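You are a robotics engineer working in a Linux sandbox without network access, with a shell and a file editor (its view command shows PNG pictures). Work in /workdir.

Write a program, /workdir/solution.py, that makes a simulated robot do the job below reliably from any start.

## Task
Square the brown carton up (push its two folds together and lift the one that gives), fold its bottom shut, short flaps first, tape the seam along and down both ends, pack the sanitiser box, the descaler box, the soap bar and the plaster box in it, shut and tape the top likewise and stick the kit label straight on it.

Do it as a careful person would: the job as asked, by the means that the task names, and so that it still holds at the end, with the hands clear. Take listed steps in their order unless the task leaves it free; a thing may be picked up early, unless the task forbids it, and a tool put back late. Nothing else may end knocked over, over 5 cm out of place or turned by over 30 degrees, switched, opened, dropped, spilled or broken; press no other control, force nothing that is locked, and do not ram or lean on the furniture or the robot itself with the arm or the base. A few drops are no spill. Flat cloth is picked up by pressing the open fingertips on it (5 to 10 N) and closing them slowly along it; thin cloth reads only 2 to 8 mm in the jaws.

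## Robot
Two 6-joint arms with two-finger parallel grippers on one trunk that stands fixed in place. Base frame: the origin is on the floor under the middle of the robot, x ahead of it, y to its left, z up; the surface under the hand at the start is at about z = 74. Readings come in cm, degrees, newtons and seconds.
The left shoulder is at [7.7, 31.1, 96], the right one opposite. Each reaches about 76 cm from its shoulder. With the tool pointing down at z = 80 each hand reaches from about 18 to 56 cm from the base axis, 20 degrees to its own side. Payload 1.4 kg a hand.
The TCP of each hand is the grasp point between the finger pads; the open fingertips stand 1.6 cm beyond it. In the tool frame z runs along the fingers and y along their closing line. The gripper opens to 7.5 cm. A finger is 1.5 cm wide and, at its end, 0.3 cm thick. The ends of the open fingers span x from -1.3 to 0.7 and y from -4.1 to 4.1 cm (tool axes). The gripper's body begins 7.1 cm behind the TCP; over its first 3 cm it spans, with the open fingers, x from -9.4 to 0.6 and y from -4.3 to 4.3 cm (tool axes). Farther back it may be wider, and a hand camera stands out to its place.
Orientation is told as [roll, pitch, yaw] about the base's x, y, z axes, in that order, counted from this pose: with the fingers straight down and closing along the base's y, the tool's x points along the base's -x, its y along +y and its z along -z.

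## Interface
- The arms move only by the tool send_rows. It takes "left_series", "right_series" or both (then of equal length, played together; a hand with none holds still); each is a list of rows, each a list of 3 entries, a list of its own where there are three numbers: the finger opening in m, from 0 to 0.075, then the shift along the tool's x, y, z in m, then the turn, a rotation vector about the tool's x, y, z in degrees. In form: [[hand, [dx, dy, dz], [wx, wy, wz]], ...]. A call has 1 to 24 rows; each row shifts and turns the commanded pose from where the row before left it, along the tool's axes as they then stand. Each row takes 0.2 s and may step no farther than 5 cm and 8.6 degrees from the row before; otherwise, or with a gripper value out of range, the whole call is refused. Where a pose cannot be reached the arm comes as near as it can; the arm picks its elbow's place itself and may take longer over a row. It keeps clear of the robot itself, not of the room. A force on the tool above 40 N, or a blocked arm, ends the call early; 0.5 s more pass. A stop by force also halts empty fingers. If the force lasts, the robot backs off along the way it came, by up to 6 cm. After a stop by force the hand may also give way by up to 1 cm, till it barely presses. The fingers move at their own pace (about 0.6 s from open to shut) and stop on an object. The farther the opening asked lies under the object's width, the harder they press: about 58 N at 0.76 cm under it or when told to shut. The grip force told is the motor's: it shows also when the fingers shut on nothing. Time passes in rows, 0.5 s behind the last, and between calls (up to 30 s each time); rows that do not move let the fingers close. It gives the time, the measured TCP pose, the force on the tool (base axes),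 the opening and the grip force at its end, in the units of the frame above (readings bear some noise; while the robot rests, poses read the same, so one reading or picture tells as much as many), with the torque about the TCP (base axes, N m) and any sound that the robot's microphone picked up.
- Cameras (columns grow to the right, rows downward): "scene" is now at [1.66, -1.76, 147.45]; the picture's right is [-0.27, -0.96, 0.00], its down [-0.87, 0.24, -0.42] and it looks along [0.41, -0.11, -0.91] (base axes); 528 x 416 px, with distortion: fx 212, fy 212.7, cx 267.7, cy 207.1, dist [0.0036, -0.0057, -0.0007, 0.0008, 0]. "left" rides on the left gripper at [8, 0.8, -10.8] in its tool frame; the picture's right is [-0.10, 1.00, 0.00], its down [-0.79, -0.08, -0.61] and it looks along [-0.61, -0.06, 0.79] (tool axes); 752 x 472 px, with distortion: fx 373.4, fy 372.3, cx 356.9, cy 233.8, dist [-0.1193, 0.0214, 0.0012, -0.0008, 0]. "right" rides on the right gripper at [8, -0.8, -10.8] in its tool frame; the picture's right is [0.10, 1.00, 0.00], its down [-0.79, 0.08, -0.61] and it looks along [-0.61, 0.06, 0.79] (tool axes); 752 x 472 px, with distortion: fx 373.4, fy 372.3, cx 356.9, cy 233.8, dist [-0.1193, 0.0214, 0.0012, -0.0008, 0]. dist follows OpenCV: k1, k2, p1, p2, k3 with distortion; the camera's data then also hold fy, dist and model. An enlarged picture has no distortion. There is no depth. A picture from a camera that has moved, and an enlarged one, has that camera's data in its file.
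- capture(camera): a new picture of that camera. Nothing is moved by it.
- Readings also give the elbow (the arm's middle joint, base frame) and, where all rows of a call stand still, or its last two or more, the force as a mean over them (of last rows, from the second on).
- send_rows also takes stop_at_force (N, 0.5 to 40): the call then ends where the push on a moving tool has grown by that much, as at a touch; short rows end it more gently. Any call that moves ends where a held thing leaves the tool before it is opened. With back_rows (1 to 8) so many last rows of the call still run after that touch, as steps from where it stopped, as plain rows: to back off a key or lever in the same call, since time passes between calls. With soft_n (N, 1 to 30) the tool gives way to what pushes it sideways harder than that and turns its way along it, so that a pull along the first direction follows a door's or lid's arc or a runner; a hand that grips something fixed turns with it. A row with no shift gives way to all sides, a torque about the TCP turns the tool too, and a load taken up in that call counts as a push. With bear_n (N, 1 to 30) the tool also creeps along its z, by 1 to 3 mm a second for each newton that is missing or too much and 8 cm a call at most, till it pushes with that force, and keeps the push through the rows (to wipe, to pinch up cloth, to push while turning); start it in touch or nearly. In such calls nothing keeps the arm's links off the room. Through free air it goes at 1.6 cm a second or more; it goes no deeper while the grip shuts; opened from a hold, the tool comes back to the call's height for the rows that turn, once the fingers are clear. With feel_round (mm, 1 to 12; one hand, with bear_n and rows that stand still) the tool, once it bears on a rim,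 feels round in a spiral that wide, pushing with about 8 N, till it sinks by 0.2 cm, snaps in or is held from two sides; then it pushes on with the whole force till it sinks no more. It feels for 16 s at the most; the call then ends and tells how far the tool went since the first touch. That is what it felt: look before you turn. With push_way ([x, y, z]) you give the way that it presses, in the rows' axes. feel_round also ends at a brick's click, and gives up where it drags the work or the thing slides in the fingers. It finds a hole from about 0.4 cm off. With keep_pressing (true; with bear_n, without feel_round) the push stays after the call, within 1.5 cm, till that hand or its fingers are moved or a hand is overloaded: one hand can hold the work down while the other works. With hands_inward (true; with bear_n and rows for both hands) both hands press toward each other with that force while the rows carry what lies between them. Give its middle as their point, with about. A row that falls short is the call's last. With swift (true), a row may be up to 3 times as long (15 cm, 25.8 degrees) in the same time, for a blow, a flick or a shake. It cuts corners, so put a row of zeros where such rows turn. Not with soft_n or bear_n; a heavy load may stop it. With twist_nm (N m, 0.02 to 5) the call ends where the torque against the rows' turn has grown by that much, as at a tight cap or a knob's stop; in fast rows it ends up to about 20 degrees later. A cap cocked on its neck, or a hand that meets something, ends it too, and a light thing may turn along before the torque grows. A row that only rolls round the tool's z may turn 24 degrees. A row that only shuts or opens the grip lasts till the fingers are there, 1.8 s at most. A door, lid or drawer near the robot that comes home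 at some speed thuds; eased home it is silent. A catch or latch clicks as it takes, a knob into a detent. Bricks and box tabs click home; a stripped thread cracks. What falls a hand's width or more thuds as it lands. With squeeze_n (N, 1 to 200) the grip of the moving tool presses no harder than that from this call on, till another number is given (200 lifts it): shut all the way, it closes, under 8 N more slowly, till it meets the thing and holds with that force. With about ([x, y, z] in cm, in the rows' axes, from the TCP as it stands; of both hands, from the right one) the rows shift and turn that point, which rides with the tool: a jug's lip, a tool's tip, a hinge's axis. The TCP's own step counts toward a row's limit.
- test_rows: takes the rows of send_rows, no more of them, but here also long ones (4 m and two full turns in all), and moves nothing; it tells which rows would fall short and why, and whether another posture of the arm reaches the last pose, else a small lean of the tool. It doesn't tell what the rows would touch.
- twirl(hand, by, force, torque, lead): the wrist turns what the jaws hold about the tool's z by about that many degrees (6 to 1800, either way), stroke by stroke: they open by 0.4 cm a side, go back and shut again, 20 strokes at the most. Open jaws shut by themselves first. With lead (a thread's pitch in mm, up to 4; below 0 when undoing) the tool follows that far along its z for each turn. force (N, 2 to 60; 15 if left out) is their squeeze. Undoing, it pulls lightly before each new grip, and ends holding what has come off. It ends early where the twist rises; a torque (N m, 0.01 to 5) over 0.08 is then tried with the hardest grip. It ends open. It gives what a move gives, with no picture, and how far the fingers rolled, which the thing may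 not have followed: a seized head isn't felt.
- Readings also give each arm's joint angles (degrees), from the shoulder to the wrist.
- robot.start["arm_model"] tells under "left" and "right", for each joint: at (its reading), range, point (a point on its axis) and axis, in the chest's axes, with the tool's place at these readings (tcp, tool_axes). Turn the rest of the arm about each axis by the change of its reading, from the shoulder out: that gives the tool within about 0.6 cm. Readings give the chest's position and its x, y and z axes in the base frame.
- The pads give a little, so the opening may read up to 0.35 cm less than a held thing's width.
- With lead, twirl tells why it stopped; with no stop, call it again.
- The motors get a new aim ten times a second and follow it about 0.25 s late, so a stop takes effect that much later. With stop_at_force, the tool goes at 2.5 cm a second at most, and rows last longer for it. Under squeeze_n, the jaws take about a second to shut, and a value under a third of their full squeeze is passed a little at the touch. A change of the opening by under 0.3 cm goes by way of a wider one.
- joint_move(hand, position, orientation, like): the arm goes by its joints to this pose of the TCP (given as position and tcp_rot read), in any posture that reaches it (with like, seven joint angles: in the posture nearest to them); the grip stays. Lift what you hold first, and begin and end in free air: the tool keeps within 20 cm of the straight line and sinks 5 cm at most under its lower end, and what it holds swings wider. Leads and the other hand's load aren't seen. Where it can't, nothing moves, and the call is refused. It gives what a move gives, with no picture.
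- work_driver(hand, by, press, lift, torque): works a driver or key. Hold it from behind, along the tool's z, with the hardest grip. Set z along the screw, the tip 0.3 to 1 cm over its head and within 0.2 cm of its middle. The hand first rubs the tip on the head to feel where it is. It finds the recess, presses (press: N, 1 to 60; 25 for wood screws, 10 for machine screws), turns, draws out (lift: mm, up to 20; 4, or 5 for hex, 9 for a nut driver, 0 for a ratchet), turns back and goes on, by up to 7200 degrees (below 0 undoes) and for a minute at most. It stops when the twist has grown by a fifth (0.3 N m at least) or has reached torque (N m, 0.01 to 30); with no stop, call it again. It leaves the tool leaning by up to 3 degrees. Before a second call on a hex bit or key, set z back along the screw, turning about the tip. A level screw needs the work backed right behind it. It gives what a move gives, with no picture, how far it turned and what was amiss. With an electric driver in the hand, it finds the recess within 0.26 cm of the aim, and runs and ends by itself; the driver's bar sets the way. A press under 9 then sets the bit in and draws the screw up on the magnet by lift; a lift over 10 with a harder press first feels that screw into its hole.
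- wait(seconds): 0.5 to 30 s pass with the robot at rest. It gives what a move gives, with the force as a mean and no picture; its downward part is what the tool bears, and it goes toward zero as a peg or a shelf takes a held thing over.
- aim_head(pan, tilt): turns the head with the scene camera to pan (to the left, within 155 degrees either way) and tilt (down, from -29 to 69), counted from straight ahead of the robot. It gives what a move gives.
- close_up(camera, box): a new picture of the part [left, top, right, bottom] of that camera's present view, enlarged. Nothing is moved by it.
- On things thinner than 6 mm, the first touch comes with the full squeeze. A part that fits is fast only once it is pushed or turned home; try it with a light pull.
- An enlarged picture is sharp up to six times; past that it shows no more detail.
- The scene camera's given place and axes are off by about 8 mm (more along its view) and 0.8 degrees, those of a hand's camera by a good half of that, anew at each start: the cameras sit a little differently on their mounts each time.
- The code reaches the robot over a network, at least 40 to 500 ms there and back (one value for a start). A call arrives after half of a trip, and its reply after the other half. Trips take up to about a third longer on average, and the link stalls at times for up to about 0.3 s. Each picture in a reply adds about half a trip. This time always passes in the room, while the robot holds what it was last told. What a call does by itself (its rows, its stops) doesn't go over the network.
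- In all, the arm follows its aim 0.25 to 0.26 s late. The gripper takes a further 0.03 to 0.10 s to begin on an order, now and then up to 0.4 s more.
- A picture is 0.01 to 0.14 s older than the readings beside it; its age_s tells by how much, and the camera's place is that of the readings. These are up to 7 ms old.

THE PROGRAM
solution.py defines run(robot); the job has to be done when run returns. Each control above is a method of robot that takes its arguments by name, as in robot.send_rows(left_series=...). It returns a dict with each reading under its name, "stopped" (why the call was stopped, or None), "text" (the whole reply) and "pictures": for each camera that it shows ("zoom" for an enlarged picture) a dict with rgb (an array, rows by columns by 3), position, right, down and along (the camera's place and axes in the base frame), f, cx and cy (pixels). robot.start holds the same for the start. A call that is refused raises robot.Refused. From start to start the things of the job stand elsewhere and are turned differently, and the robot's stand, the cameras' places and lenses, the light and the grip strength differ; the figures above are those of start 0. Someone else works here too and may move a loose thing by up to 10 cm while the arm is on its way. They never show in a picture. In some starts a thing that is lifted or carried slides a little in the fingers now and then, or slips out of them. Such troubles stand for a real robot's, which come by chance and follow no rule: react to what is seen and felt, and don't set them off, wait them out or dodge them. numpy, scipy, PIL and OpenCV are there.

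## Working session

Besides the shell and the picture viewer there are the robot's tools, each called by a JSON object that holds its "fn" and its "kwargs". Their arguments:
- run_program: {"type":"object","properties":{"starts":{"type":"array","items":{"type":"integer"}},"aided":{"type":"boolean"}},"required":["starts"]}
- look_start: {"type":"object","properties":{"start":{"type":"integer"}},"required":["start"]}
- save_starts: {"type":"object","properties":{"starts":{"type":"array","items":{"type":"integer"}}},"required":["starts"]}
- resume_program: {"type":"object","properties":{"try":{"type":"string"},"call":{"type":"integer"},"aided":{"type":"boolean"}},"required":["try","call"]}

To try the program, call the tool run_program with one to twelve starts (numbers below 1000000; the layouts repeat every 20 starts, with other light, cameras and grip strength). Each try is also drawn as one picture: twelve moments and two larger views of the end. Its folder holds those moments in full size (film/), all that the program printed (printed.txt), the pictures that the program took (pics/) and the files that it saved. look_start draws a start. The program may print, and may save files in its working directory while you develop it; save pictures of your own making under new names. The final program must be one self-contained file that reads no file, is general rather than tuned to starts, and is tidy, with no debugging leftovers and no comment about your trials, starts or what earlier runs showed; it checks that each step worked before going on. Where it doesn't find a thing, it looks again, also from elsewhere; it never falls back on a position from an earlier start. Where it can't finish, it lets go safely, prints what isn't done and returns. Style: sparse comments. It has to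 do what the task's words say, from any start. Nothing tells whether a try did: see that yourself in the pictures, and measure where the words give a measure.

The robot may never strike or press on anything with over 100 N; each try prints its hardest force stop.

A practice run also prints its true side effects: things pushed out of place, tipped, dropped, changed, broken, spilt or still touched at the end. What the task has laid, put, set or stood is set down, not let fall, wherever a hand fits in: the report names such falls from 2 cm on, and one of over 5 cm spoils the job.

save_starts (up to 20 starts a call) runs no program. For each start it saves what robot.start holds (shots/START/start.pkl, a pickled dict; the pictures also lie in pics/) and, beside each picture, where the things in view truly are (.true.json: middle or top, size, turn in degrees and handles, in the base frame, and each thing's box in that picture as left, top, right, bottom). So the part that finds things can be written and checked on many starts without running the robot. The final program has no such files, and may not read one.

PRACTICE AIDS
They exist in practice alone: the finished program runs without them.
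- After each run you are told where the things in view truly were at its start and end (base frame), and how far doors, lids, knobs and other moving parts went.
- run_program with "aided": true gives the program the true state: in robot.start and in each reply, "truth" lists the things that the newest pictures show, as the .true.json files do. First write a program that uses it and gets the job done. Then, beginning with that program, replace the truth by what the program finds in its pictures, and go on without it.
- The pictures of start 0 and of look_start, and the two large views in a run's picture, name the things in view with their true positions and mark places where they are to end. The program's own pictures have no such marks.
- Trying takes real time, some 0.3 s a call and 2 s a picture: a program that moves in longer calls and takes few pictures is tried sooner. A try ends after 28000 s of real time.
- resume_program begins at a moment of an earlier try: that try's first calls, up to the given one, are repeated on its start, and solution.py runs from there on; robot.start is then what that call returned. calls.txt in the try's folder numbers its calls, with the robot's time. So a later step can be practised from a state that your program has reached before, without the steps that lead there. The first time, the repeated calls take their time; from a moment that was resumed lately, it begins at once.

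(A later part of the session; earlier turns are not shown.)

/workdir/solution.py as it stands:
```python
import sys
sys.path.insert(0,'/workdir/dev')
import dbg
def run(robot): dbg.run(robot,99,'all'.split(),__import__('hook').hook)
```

```bash
cd /workdir; ls; wc -l src/*.py; cat tools/go.sh
```

```text
dev
pics
runs
shots
solution.py
src
start0
tools
view
   150 src/a_kin.py
   216 src/b_motion.py
   139 src/c_room.py
   151 src/d_sight.py
   354 src/e_things.py
   225 src/f_watch.py
   277 src/g_tube.py
   353 src/h_flaps.py
   213 src/i_tape.py
   143 src/j_pack.py
   111 src/k_label.py
    31 src/l_job.py
  2363 total
#!/bin/bash
# go.sh last "verbose steps": write the dev runner as solution.py
cat > /workdir/solution.py <<E
import sys
sys.path.insert(0,'/workdir/dev')
import dbg
def run(robot): dbg.run(robot,${1:-99},'$2'.split(),__import__('hook').hook)
E
```

```bash
cd /workdir; cat src/a_kin.py src/b_motion.py
```

```text
import contextlib
import itertools
import re
from collections import namedtuple

import cv2
import numpy as np
from scipy import ndimage, optimize
from scipy.spatial import distance
from scipy.spatial.transform import Rotation

LEFT, RIGHT = HANDS = ('left', 'right')
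OTHER = {LEFT: RIGHT, RIGHT: LEFT}
X, Y, Z = np.eye(3)
ZERO = np.zeros(3)
DOWN = np.diag([-1.0, 1.0, -1.0])


class Trouble(Exception):
    """A step did not work."""


def vec(*values):
    return np.array(values, float)


def unit(v):
    return np.asarray(v, float) / np.linalg.norm(v)


def norm(v):
    return float(np.linalg.norm(v))


def wrap(angle, period=360.0):
    return (angle + period / 2) % period - period / 2


def sin(angle):
    return np.sin(np.radians(angle))


def cos(angle):
    return np.cos(np.radians(angle))


def bearing(v):
    return float(np.degrees(np.arctan2(v[1], v[0])))


def rot(rotvec):
    return cv2.Rodrigues(np.radians(np.asarray(rotvec, float)))[0]


def rotvec(R):
    return Rotation.from_matrix(R).as_rotvec(degrees=True)


def Rx(angle):
    return rot(angle * X)


def Ry(angle):
    return rot(angle * Y)


def Rz(angle):
    return rot(angle * Z)


def frame(z, x):
    z = unit(z)
    x = unit(x - z * np.dot(x, z))
    return np.column_stack([x, np.cross(z, x), z])


# ---------------------------------------------------------------- arms

class Arm:
    """Kinematics and compliance of one arm (cm, degrees, newtons).

    The joints lie off their motors' readings by offsets, which leave the TCP where it is read in the home posture."""

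    LOW = vec(-148, -88, 2, -88, 2, -118)
    HIGH = vec(173, 118, 175, 88, 178, 118)
    HOME = vec(0, 30, 100, 50, 90, 0)
    UPPER, FORE, LINK, BEND = 26.4, 25.23, 7.4, 13.76
    TIP = vec(4.45, 0, 16.63)
    STIFFNESS = np.radians(vec(8000, 8000, 8000, 1000, 1000, 1000))
    FRICTION = vec(0.28, 0.48, 0.65, 0.77, 0.75, 0.76)
    LOAD_FRICTION = vec(0, 0.43, 0.2, 0.62, 0.85, 0) / 30

    def __init__(self, name, offsets=np.zeros(6)):
        self.side = 1 if name == RIGHT else -1
        self.base = vec(6, -30 * self.side, 96)
        self.offsets = offsets
        self.base = self.base + self.pose(self.HOME)[0] - self.pose(self.HOME + offsets)[0]

    def chain(self, q):
        """Shoulder, elbow, two wrist joints, TCP and the tool's axes."""
        out = vec(cos(q[0]), self.side * sin(q[0]), 0)
        points = [self.base + 2 * out]
        pitch = q[1] + q[2] + q[3]
        for length, angle in (self.UPPER, q[1]), (self.FORE, q[1] + q[2] - self.BEND), (self.LINK, pitch):
            points.append(points[-1] + length * (out * sin(angle) + Z * cos(angle)))
        R = Rz(self.side * q[0]) @ Ry(pitch - 180) @ Rx(self.side * (90 - q[4])) @ Rz(-self.side * q[5]) @ DOWN
        return points + [points[-1] + R @ self.TIP], R

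    def pose(self, q):
        points, R = self.chain(q)
        return points[-1], R

    def solve(self, p, R):
        """Joint angles for a pose and the room left to the limits (below 0: out of reach)."""
        wrist = p - R @ self.TIP - self.base
        azimuth = bearing(wrist)
        M = Rz(-azimuth) @ R @ DOWN
        pitch = (np.degrees(np.arctan2(M[0, 2], M[2, 2])) + 240) % 360 - 60
        lean = -np.degrees(np.arcsin(np.clip(M[1, 2], -1, 1)))
        roll = np.degrees(np.arctan2(M[1, 0], M[1, 1]))
        r = np.hypot(*wrist[:2]) - 2 - self.LINK * sin(pitch)
        h = wrist[2] - self.LINK * cos(pitch)
        span = np.hypot(r, h)
        a, b = self.UPPER, self.FORE
        elbow = np.degrees(np.arccos(np.clip((span ** 2 - a * a - b * b) / (2 * a * b), -1, 1)))
        shoulder = np.degrees(np.arctan2(r, h) - np.arctan2(b * sin(elbow), a + b * cos(elbow)))
        elbow += self.BEND
        q = vec(self.side * azimuth, shoulder, elbow, pitch - shoulder - elbow, 90 - self.side * lean, -self.side * roll)
        motors = q - self.offsets
        return q, min((motors - self.LOW).min(), (self.HIGH - motors).min(), 4 * (a + b - span - 0.5))

    def jacobian(self, q):
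        (_, *points), R = self.chain(q)
        out = vec(cos(q[0]), self.side * sin(q[0]), 0)
        across = np.cross(Z, out)
        pitch = q[1] + q[2] + q[3]
        lean = self.side * (out * cos(pitch) - Z * sin(pitch))
        axes = [self.side * Z, across, across, across, lean, self.side * R[:, 2]]
        pivots = [self.base, self.base + 2 * out, points[0], points[1], points[2], points[2]]
        return np.array([np.r_[np.cross(a, points[-1] - o), a] for a, o in zip(axes, pivots)]).T

    def deflection(self, q, load):
        """How far the joints' aims must lead for the tool to exert this force and torque."""
        return self.jacobian(q).T @ load / self.STIFFNESS

    def friction(self, q):
        return self.FRICTION + self.LOAD_FRICTION * abs(self.jacobian(q)[2])

    def load(self, q, deflection):
        return np.linalg.lstsq(self.jacobian(q).T, deflection * self.STIFFNESS, rcond=1e-4)[0]


Way = namedtuple('Way', 'p R force torque grip', defaults=(None, ZERO, ZERO, None))


def tip(point, R, force=ZERO, grip=None):
    """The way that has the fingertips at a point, pressing with a force."""
    reach = 1.4 * R[:, 2]
    return Way(point - reach, R, force, np.cross(reach, force), grip)


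def lean(toward, angle, x):
    """Tool axes that point down, the fingertips ahead toward one side by this angle."""
    return frame(unit(toward) * sin(angle) - Z * cos(angle), x)


def raised(way, by):
    return way._replace(p=way.p + by * Z)


class Hand:
    """What one hand was last told: the pose it should have and the command that leads it there."""

    MOST_LEAD = 10.6

    def __init__(self, name, reading):
        self.name = name
        self.arm = self.motors = Arm(name)
        self.grip = float(np.clip(reading[name + '_opening'], 0, 7.5))
        self.most_lead = self.MOST_LEAD
        self.read(reading)
        self.rest()
        self.adrift = True

    def read(self, reading):
        self.told = (vec(*reading[self.name + '_position']),
                     Rotation.from_euler('xyz', reading[self.name + '_tcp_rot'], degrees=True).as_matrix() @ DOWN)
        self.q = self.motors.solve(*self.told)[0] + self.arm.offsets
        self.p, self.R = self.arm.pose(self.q)
        self.force = vec(*reading[self.name + '_force'])
        self.opening = reading[self.name + '_opening']

    @property
    def fingertip(self):
        return self.p + 1.4 * self.R[:, 2]

    def rest(self):
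        self.goal = Way(self.p, self.R, grip=self.grip)
        self.command = self.told
        self.lead = np.zeros(6)

    def swing(self, *ways):
        """Ways that lead through the given ones by even turns of the joints."""
        out, last = [], self.goal
        for way in ways:
            way = self.complete(way, last)
            a, b = (self.arm.solve(w.p, w.R)[0] for w in (last, way))
            count = 1 + int(abs(b - a).max() / 10)
            for k in range(1, count):
                p, R = self.arm.pose(a + (b - a) * k / count)
                out.append(between(last, way, k / count)._replace(p=p, R=R))
            out.append(way)
            last = way
        return out

    def complete(self, way, before):
        return Way(np.asarray(way.p, float), before.R if way.R is None else way.R, np.asarray(way.force, float),
                   np.asarray(way.torque, float), before.grip if way.grip is None else way.grip)

    def aim(self, way, q, lead=0.0):
        """The joints' aims that bring the hand to a way."""
        give = lead + self.arm.deflection(q, np.r_[way.force, way.torque])
        return q + give * min(1, self.most_lead / (norm(self.arm.pose(q + give)[0] - way.p) + 1e-6))

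    def commands(self, ways):
        """Commanded poses for these ways, with the joints' give and friction allowed for."""
        arm, lead, out = self.arm, self.lead, []
        last = arm.solve(self.goal.p, self.goal.R)[0]
        for way in ways:
            q, room = arm.solve(way.p, way.R)
            if room < (-2 if way is ways[-1] else -20):
                raise Trouble(f'the {self.name} hand cannot reach {way.p.round()}')
            friction = arm.friction(q)
            lead = np.clip(lead + 3 * (q - last), np.minimum(lead, -friction), np.maximum(lead, friction))
            aim = np.clip(self.aim(way, q, lead) - arm.offsets, arm.LOW + 0.5, arm.HIGH - 0.5)
            aim[2] = max(aim[2], arm.BEND + 8)
            out.append((way, self.motors.pose(aim), lead))
            last = q
        return out


def between(a, b, t):
    return Way(a.p + t * (b.p - a.p), a.R @ rot(t * rotvec(a.R.T @ b.R)), a.force + t * (b.force - a.force),
               a.torque + t * (b.torque - a.torque), b.grip)


class Body:
    """The robot with both hands."""

    def __init__(self, robot):
        self.robot = robot
        self.hands = {name: Hand(name, robot.start) for name in HANDS}
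        self.left, self.right = self.hands[LEFT], self.hands[RIGHT]
        self.reply = robot.start
        self.sounds = ''

    def call(self, control, **arguments):
        try:
            self.reply = getattr(self.robot, control)(**arguments)
        except self.robot.Refused as refusal:
            raise Trouble(f'{control} was refused: {refusal}') from None
        self.sounds += ''.join(line for line in self.reply['text'].splitlines() if line.startswith('heard'))
        for hand in self.hands.values():
            if hand.name + '_position' in self.reply:
                hand.read(self.reply)
        return self.reply

    def move(self, step=3.0, hold=0, **tracks):
        """Leads the hands named through their ways, in step with each other."""
        options = {key: tracks.pop(key) for key in list(tracks) if key not in HANDS}
        tracks = {name: [ways] if isinstance(ways, Way) else list(ways) for name, ways in tracks.items()}
        dense = {name: [] for name in tracks}
        last = {name: self.hands[name].goal for name in tracks}
        for i in range(max(map(len, tracks.values()))):
            goal = {name: self.hands[name].complete(ways[min(i, len(ways) - 1)], last[name])
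                    for name, ways in tracks.items()}
            count = 1 + int(max(max(norm(goal[n].p - last[n].p), norm(rotvec(last[n].R.T @ goal[n].R)) / 2,
                                    norm(goal[n].force - last[n].force) / 2) for n in tracks) / step)
            for name in tracks:
                dense[name] += [between(last[name], goal[name], (k + 1) / count) for k in range(count)]
                self.hands[name].grip = goal[name].grip
            last = goal
        goals = {name: last.get(name, hand.goal) for name, hand in self.hands.items()}
        if self.play({name: self.hands[name].commands(ways + ways[-1:] * hold) for name, ways in dense.items()}, **options):
            return
        stop = self.reply['stopped']
        hand = self.left if LEFT in stop else self.right
        goal = goals[hand.name]
        if 'blocked' not in stop or norm(goal.force) < 7 or norm(goal.p - hand.p) > 2.5 or hand.most_lead < 5:
            raise Trouble(f'a move was stopped: {stop}')
        # A hand that presses too hard counts as blocked, and both hands go slack: press again, more lightly.
        hand.most_lead *= 0.86
        self.move(step=1.5, **goals)

    def play(self, plans, **options):
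        """Sends the commands as rows, and tells whether all of them were played."""
        rows = {name: [] for name in plans}
        pose = {name: self.hands[name].command for name in plans}
        for entries in zip(*plans.values()):
            steps = {name: (entry[1][0] - pose[name][0], rotvec(pose[name][1].T @ entry[1][1]))
                     for name, entry in zip(plans, entries)}
            parts = 1 + int(max(max(norm(shift) / 4.9, norm(turn) / 8.4) for shift, turn in steps.values()))
            for name, (way, _, lead) in zip(plans, entries):
                shift, turn = steps[name][0] / parts, steps[name][1] / parts
                for _ in range(parts):
                    p, R = pose[name]
                    pose[name] = (p + shift, R @ rot(turn))
                    rows[name].append(([way.grip / 100, (R.T @ shift / 100).tolist(), turn.tolist()],
                                       way, pose[name], lead))
        missed = 0.0
        while any(rows.values()):
            reply = self.call('send_rows', **{name + '_series': [entry[0] for entry in entries[:24]]
                                              for name, entries in rows.items()}, **options)
            # A row that falls short is the last one of its call.
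            shorts = re.findall(r'(left|right) hand out of reach.*?row (\d+).*?short by ([\d.]+) cm and ([\d.]+)', reply['text'])
            played = min([24] + [int(row) for _, row, _, _ in shorts])
            for name, entries in rows.items():
                hand = self.hands[name]
                _, hand.goal, hand.command, hand.lead = entries[:played][-1]
                del entries[:played]
            if reply['stopped']:
                for hand in self.hands.values():
                    hand.rest()
                    hand.adrift = True
                return False
            for name, _, shift, turn in shorts:
                self.hands[name].adrift = True
                missed += max(float(shift), float(turn) / 4)
            if missed > 3.5:
                raise Trouble('an arm does not get past the robot itself')
        return True

    def align(self, name):
        """A stop leaves the command only roughly known; a move by the joints, in free air, sets it anew."""
        hand = self.hands[name]
        if hand.adrift or norm(hand.p - hand.goal.p) > 2:
            p, R = hand.command
            angles = Rotation.from_matrix(R @ DOWN).as_euler('xyz', degrees=True)
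            self.call('joint_move', hand=name, position=p.tolist(), orientation=angles.tolist(),
                      like=np.insert(hand.motors.solve(p, R)[0], 2, 0).tolist())
            hand.adrift = False

    def touch(self, name, way, force=6):
        """Goes toward a way until the hand meets something, and tells whether it did."""
        try:
            self.move(step=0.3, stop_at_force=force, **{name: way})
        except Trouble:
            if not self.reply.get('stopped'):
                raise
        return bool(self.reply['stopped'])

    def settle(self, *names, within=0.2, tries=2):
        """In free air: takes out what friction has left between the hands and their goals."""
        for _ in range(tries):
            off = [hand for hand in map(self.hands.get, names) if norm(hand.p - hand.goal.p) > within]
            if not off:
                break
            for hand in off:
                error, friction = hand.arm.solve(hand.goal.p, hand.goal.R)[0] - hand.q, hand.arm.friction(hand.q)
                pull = hand.lead + error
                enough = np.sign(error) * np.clip(abs(pull), 0.85 * friction, 2.5)
                hand.lead = np.where(abs(error) > np.where(pull * error > 0, 0.1, 0.25) * friction, enough, hand.lead)
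            self.move(hold=1, **{hand.name: hand.goal._replace(grip=None) for hand in off})

    def set_grip(self, name, opening, **options):
        self.move(hold=3, **{name: self.hands[name].goal._replace(grip=opening)}, **options)
```

```bash
cd /workdir; cat src/c_room.py src/d_sight.py
```

```text
# ---------------------------------------------------------------- room

TABLE = 74.0
Block = namedtuple('Block', 'centre R half')


class Place:
    """A frame on the table: u ahead along its yaw, v to the left of that."""

    def __init__(self, origin, yaw):
        self.o = vec(origin[0], origin[1], TABLE)
        self.yaw = float(yaw)
        self.R = Rz(yaw)
        self.u, self.v = self.R[:, 0], self.R[:, 1]

    def __call__(self, a, b, z=0.0):
        return self.o + a * self.u + b * self.v + z * Z

    def local(self, p):
        return (np.asarray(p, float) - self.o) @ self.R

    def outline(self, a, b, z=0.5):
        """Points round the rectangle that spans these two ranges."""
        corners = [self(a[i], b[j], z) for i, j in ((0, 0), (0, 1), (1, 1), (1, 0), (0, 0))]
        return np.vstack([np.linspace(p, q, 9) for p, q in zip(corners, corners[1:])])

    def toward(self, other, t):
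        return Place(self.o + t * (other.o - self.o), self.yaw + t * wrap(other.yaw - self.yaw))

    def block(self, a, b, z):
        """The block that spans these three ranges."""
        low, high = np.array([a, b, z], float).T
        return Block(self(*(low + high) / 2), self.R, (high - low) / 2)


def gaps(balls, blocks):
    """How far each block is from the nearest ball (x, y, z, radius)."""
    centres, axes, halves = (np.array(part) for part in zip(*blocks))
    out = abs((balls[None, :, :3] - centres[:, None]) @ axes) - halves[:, None]
    return (np.linalg.norm(np.maximum(out, 0), axis=2) + np.minimum(out.max(axis=2), 0) - balls[:, 3]).min(axis=1)


def prefer(options, cost_of, ease_of, enough=5):
    """The option with the most ease, which counts up to what is enough, for its cost."""
    best = (-np.inf, None)
    for option in sorted(options, key=cost_of):
        if enough - cost_of(option) > best[0]:
            best = max(best, (min(enough, ease_of(option)) - cost_of(option), option), key=lambda pair: pair[0])
    return best[1]


class Mover(Body):
    """The robot among the things that it knows of."""

    FINGER = np.array([(x, r, z, r) for z, r, back in ((1.1, 0.35, -0.6), (-0.8, 0.45, -2.4), (-2.6, 0.7, -4.2),
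                                                       (-4.4, 0.95, -6.2), (-6.2, 1.2, -9.8))
                       for x in np.linspace(0.6 - r, back + r, 2 + int(-back / 3))])
    PALM = np.array([(x, y, -8.2, 1.9) for x in (-8.3, -4.6, -1) for y in (-3, 0, 3)]
                    + [(-4.6, 0, -12.5, 3.3), (1, 0, -12.6, 0.9), (4.5, 0, -12.6, 0.9), (8.2, 0, -12.3, 2)])
    DETOURS = [vec(*lift, 0, 0, 0) for lift in ((0, -12, 0), (0, -25, 5), (-20, -12, 0), (-35, -25, 10), (0, -30, 25))]

    def __init__(self, robot):
        super().__init__(robot)
        self.things = {'table': [Block(vec(60, 0, TABLE - 20), np.eye(3), vec(60, 150, 20))],
                       'stand': [Block(vec(0, 0, 86), np.eye(3), vec(14.3, 60, 3.5)),
                                 Block(vec(0, 0, 120), np.eye(3), vec(4, 4, 40))]}
        self.loads = {name: np.zeros((0, 4)) for name in HANDS}

    def blocks(self, skip=()):
        return [block for key, blocks in self.things.items() if key not in skip for block in blocks]

    def gap(self, points, skip=()):
        """How near these points come to a thing that is on or by the table."""
        points = np.reshape(points, (-1, 3))
        return gaps(np.c_[points, np.zeros(len(points))], self.blocks(('table', *skip))).min()

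    def balls(self, name, q, grip):
        (_, elbow, bend, wrist, p), R = self.hands[name].arm.chain(q)
        finger = self.FINGER + vec(0, grip / 2, 0, 0)
        hand = np.vstack([finger, finger * vec(1, -1, 1, 1), self.PALM, self.loads[name]])
        hand[:, :3] = p + hand[:, :3] @ R.T
        motor = wrist + 4.5 * np.cross(unit(wrist - bend), Rz(self.hands[name].arm.side * q[0]) @ Y)
        arm = [np.r_[wrist, 4.5], np.r_[motor, 4], np.r_[bend, 5]]
        arm += [np.r_[bend + t * (elbow - bend), 4.2] for t in (0.25, 0.5, 0.75, 1)]
        return np.vstack([hand, arm])

    def clearance(self, name, qs, grip, skip=(), beside=None):
        """The gaps from an arm in these postures to each block and to the other arm, where that stands or will."""
        balls = np.vstack([self.balls(name, q, grip) for q in qs])
        found = gaps(balls, self.blocks(skip))
        if 'arm' in skip:
            return found
        other = self.hands[OTHER[name]]
        way = other.complete(beside or other.goal, other.goal)
        theirs = self.balls(other.name, other.arm.solve(way.p, way.R)[0], way.grip)
        return np.r_[found, (distance.cdist(balls[:, :3], theirs[:, :3]) - balls[:, 3:] - theirs[:, 3]).min() - 2]

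    def apart(self, lefts, rights):
        """The gap between the arms as they are commanded for these ways; below 0 the robot holds them back."""
        a, b = (np.vstack([self.balls(hand.name, hand.aim(way, hand.arm.solve(way.p, way.R)[0]), way.grip or 0)
                           for way in ways]) for hand, ways in ((self.left, lefts), (self.right, rights)))
        return (distance.cdist(a[:, :3], b[:, :3]) - a[:, 3:] - b[:, 3]).min() + 0.5

    def ease(self, name, ways, skip=(), beside=None):
        """How freely a hand can take these ways: its joints' room in degrees, or five for each cm of gap."""
        hand = self.hands[name]
        qs, rooms = zip(*[hand.arm.solve(way.p, way.R) for way in ways])
        if min(rooms) < -5:
            return min(rooms) - 50
        return min(14, *rooms, 5 * self.clearance(name, qs, max(way.grip or 0 for way in ways), skip, beside).min())

    def choose(self, name, options, ways_of, skip=(), beside=None):
        return max(options, key=lambda option: self.ease(name, ways_of(option), skip, beside))

    def route(self, name, way, skip=()):
        """Ways from where the hand is to this one, round whatever is between."""
        hand = self.hands[name]
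        arm, way = hand.arm, hand.complete(way, hand.goal)
        first, last = (arm.solve(w.p, w.R)[0] for w in (hand.goal, way))
        grip = max(way.grip, hand.opening)
        wanted = np.minimum(3.5, self.clearance(name, [first, last], grip, skip)) - 0.3

        def detours(q):
            p, R = arm.pose(q)
            lifts = [lifted for lifted, room in (arm.solve(p + by * Z, R) for by in (7, 15)) if room > 1]
            return [[]] + [[via] for via in lifts + [np.clip(q + d, arm.LOW + 4, arm.HIGH - 4) for d in self.DETOURS]]
        paths = [[first, *a, *b, last] for a in detours(first) for b in detours(last)]
        best = (-np.inf, None)
        for path in sorted(paths, key=lambda path: abs(np.diff(path, axis=0))[:, :3].sum()):
            qs = [q for a, b in zip(path, path[1:]) for q in np.linspace(a, b, 2 + int(abs(b - a).max() / 3))]
            best = max(best, ((self.clearance(name, qs, grip, skip) - wanted).min(), path), key=lambda pair: pair[0])
            if best[0] >= 0:
                break
        return hand.swing(*[Way(*arm.pose(q), way.force, way.torque, way.grip) for q in best[1][1:-1]], way)

    def travel(self, name, way, skip=(), **options):
        self.move(**{name: self.route(name, way, skip)}, **options)


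# ---------------------------------------------------------------- pictures

# hue, its spread, least and most saturation, and a chroma that is enough under a highlight
CARD, TAPE, SLATE = (31, 13, 0.24, 0.58, 9), (29, 13, 0.58, 2, 9), (220, 40, 0.075, 0.5, 9)
RED, GREEN = (0, 14, 0.45, 2, 0.13), (140, 30, 0.33, 2, 0.1)
BLUE, ORANGE = (222, 22, 0.45, 2, 0.12), (24, 11, 0.56, 2, 0.36)
GREY = 0.42


def step(x, width):
    return np.clip(0.5 + x / width, 0, 1)


def cuboid(centre, R, half):
    return centre + np.array([(i, j, k) for i in (-1, 1) for j in (-1, 1) for k in (-1, 1)]) * half @ R.T


def climb(score, start, steps, rounds=2):
    """The nearby values with the highest score."""
    best = np.array(start, float)
    for k in range(rounds):
        simplex = best + np.vstack([0 * best, np.diag(steps) * (-0.5) ** k])
        best = optimize.minimize(lambda x: -score(x), best, method='Nelder-Mead',
                                 options={'initial_simplex': simplex, 'maxfev': 45 * len(best), 'xatol': 0.03,
                                          'fatol': np.inf}).x
    return best


def white_of(rgb):
    """The colour that grey has in a picture of a mostly grey room."""
    pixels = np.asarray(rgb, float).reshape(-1, 3)
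    pixels = pixels[(pixels.min(axis=1) > 40) & (pixels.max(axis=1) < 245)]
    light = pixels.mean(axis=1, keepdims=True)
    return np.median(pixels / light, axis=0) * np.median(light) / GREY


class View:
    """A picture, with its colour cast taken out and its camera's pose corrected for the mount."""

    def __init__(self, picture, mount=np.zeros(6), white=255.0):
        self.picture = picture
        self.rgb = cv2.GaussianBlur((np.asarray(picture['rgb']) / white).astype(np.float32), (0, 0), 0.7)
        self.hue, self.saturation, self.value = cv2.split(cv2.cvtColor(self.rgb, cv2.COLOR_RGB2HSV))
        self.light = np.log(self.rgb.mean(axis=2) + 0.03)
        self.clear = np.ones_like(self.light)
        self.size = vec(*self.light.shape[::-1])
        self.f, self.centre = picture['f'], vec(picture['cx'], picture['cy'])
        self.remount(mount)

    def remount(self, mount):
        axes = frame(vec(*self.picture['along']), vec(*self.picture['right']))
        self.eye, self.R = self.picture['position'] + axes @ mount[:3], axes @ rot(mount[3:])
        return self

    def project(self, points):
        local = (np.asarray(points, float) - self.eye) @ self.R
        return self.centre + self.f * local[..., :2] / np.maximum(local[..., 2:], 1)

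    def scale(self, point):
        """Pixels for each cm at this point."""
        return self.f / max(1, (point - self.eye) @ self.R[:, 2])

    def lift(self, pixels, z):
        """The points at this height that are seen at these pixels."""
        rays = ((np.asarray(pixels, float) - self.centre) / self.f) @ self.R[:, :2].T + self.R[:, 2]
        return self.eye + rays * (z - self.eye[2]) / rays[..., 2:]

    def box(self, points):
        """The part of the picture round these points, in the picture's own shape."""
        pixels = self.project(points)
        low, high = pixels.min(axis=0), pixels.max(axis=0)
        half = min(0.5, ((high - low) / self.size).max() / 2) * self.size
        middle = np.clip((low + high) / 2, half, self.size - half)
        return np.r_[middle - half, middle + half].round().astype(int).tolist()

    def tint(self, colour):
        hue, spread, least, most, chroma = colour
        strong = np.maximum(step(self.saturation - least, 0.08), step(self.saturation * self.value - chroma, 0.04))
        return (step(spread - abs(wrap(self.hue - hue)), 6) * strong * step(most - self.saturation, 0.08)
                * step(self.value - 0.07, 0.04)).astype(np.float32)

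    def sample(self, image, points):
        pixels = self.project(points)
        return ndimage.map_coordinates(image, [pixels[..., 1], pixels[..., 0]], order=1)

    def cover(self, solids):
        """The pixels that these convex solids, each given by its corners, take up."""
        canvas = np.zeros(self.light.shape, np.uint8)
        for corners in solids:
            hull = cv2.convexHull(np.clip(16 * self.project(corners), -1e6, 1e6).round().astype(np.int32))
            cv2.fillConvexPoly(canvas, hull, 1, shift=4)
        return canvas

    def hide(self, solids=(), balls=()):
        canvas = self.cover(solids)
        for ball in balls:
            cv2.circle(canvas, self.project(ball[:3]).astype(int).tolist(), int(ball[3] * self.scale(ball[:3])), 1, -1)
        self.clear[canvas > 0] = 0

    def total(self, image, solids):
        canvas = self.cover(solids)
        return cv2.mean(image, canvas)[0] * cv2.countNonZero(canvas)

    def share(self, mask, solids):
        """How much of what can be seen of these solids lies in the mask."""
        return self.total(mask * self.clear, solids) / max(1, self.total(self.clear, solids))

    def blobs(self, mask, z, join=0.5, thin=0.3):
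        """The patches of a mask, largest first, each as its area in cm2 and its pixels."""
        scale = self.scale(self.lift(self.size / 2, z))
        mask = (mask * self.clear > 0.5).astype(np.uint8)
        for operation, width in (cv2.MORPH_CLOSE, join), (cv2.MORPH_OPEN, thin):
            kernel = cv2.getStructuringElement(cv2.MORPH_ELLIPSE, (int(width * scale) | 1,) * 2)
            mask = cv2.morphologyEx(mask, operation, kernel)
        _, labels, stats, centres = cv2.connectedComponentsWithStats(mask)
        return [(stats[k, 4] / self.scale(self.lift(centres[k], z)) ** 2, np.argwhere(labels == k)[:, ::-1])
                for k in 1 + np.argsort(-stats[1:, 4])[:8]]

    def patch(self, pixels):
        """The mask of the hull of these pixels."""
        canvas = np.zeros_like(self.light)
        return cv2.fillConvexPoly(canvas, cv2.convexHull(pixels.astype(np.int32)), 1)

    def centred(self, solids_of, pose, pixels, z):
        """The pose (x, y, ...) shifted so that its solids lie over these pixels."""
        target = self.lift(pixels.mean(axis=0), z)
        pose = np.r_[target[:2], pose[2:]]
        moments = cv2.moments(self.cover(solids_of(pose)))
        if moments['m00']:
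            pose[:2] += (target - self.lift(vec(moments['m10'], moments['m01']) / moments['m00'], z))[:2]
        return pose

    def edges(self):
        """A function that tells how clear an edge runs through points along given ways, from 0 to 1."""
        scale = self.scale(self.lift(self.size / 2, TABLE + 8))
        smooth = cv2.GaussianBlur(self.light, (0, 0), 0.08 * scale)
        gy, gx = (scale * g for g in np.gradient(smooth))
        tensor = [cv2.GaussianBlur(g, (0, 0), 0.16 * scale) for g in (gx * gx, gx * gy, gy * gy)]
        tensor = np.dstack(tensor + [self.clear])

        def strength(points, ways):
            pixels = self.project(points)
            along = self.project(points + ways) - pixels
            length = np.linalg.norm(along, axis=1) + 1e-6
            c, s = along.T / length
            xx, xy, yy, clear = cv2.remap(tensor, pixels[None].astype(np.float32), None, cv2.INTER_LINEAR)[0].T
            across = np.sqrt(np.maximum(0, (xx - yy) * (s * s - c * c) - 4 * xy * s * c))
            return across / (across + 0.25), clear * length / scale
        return strength
```

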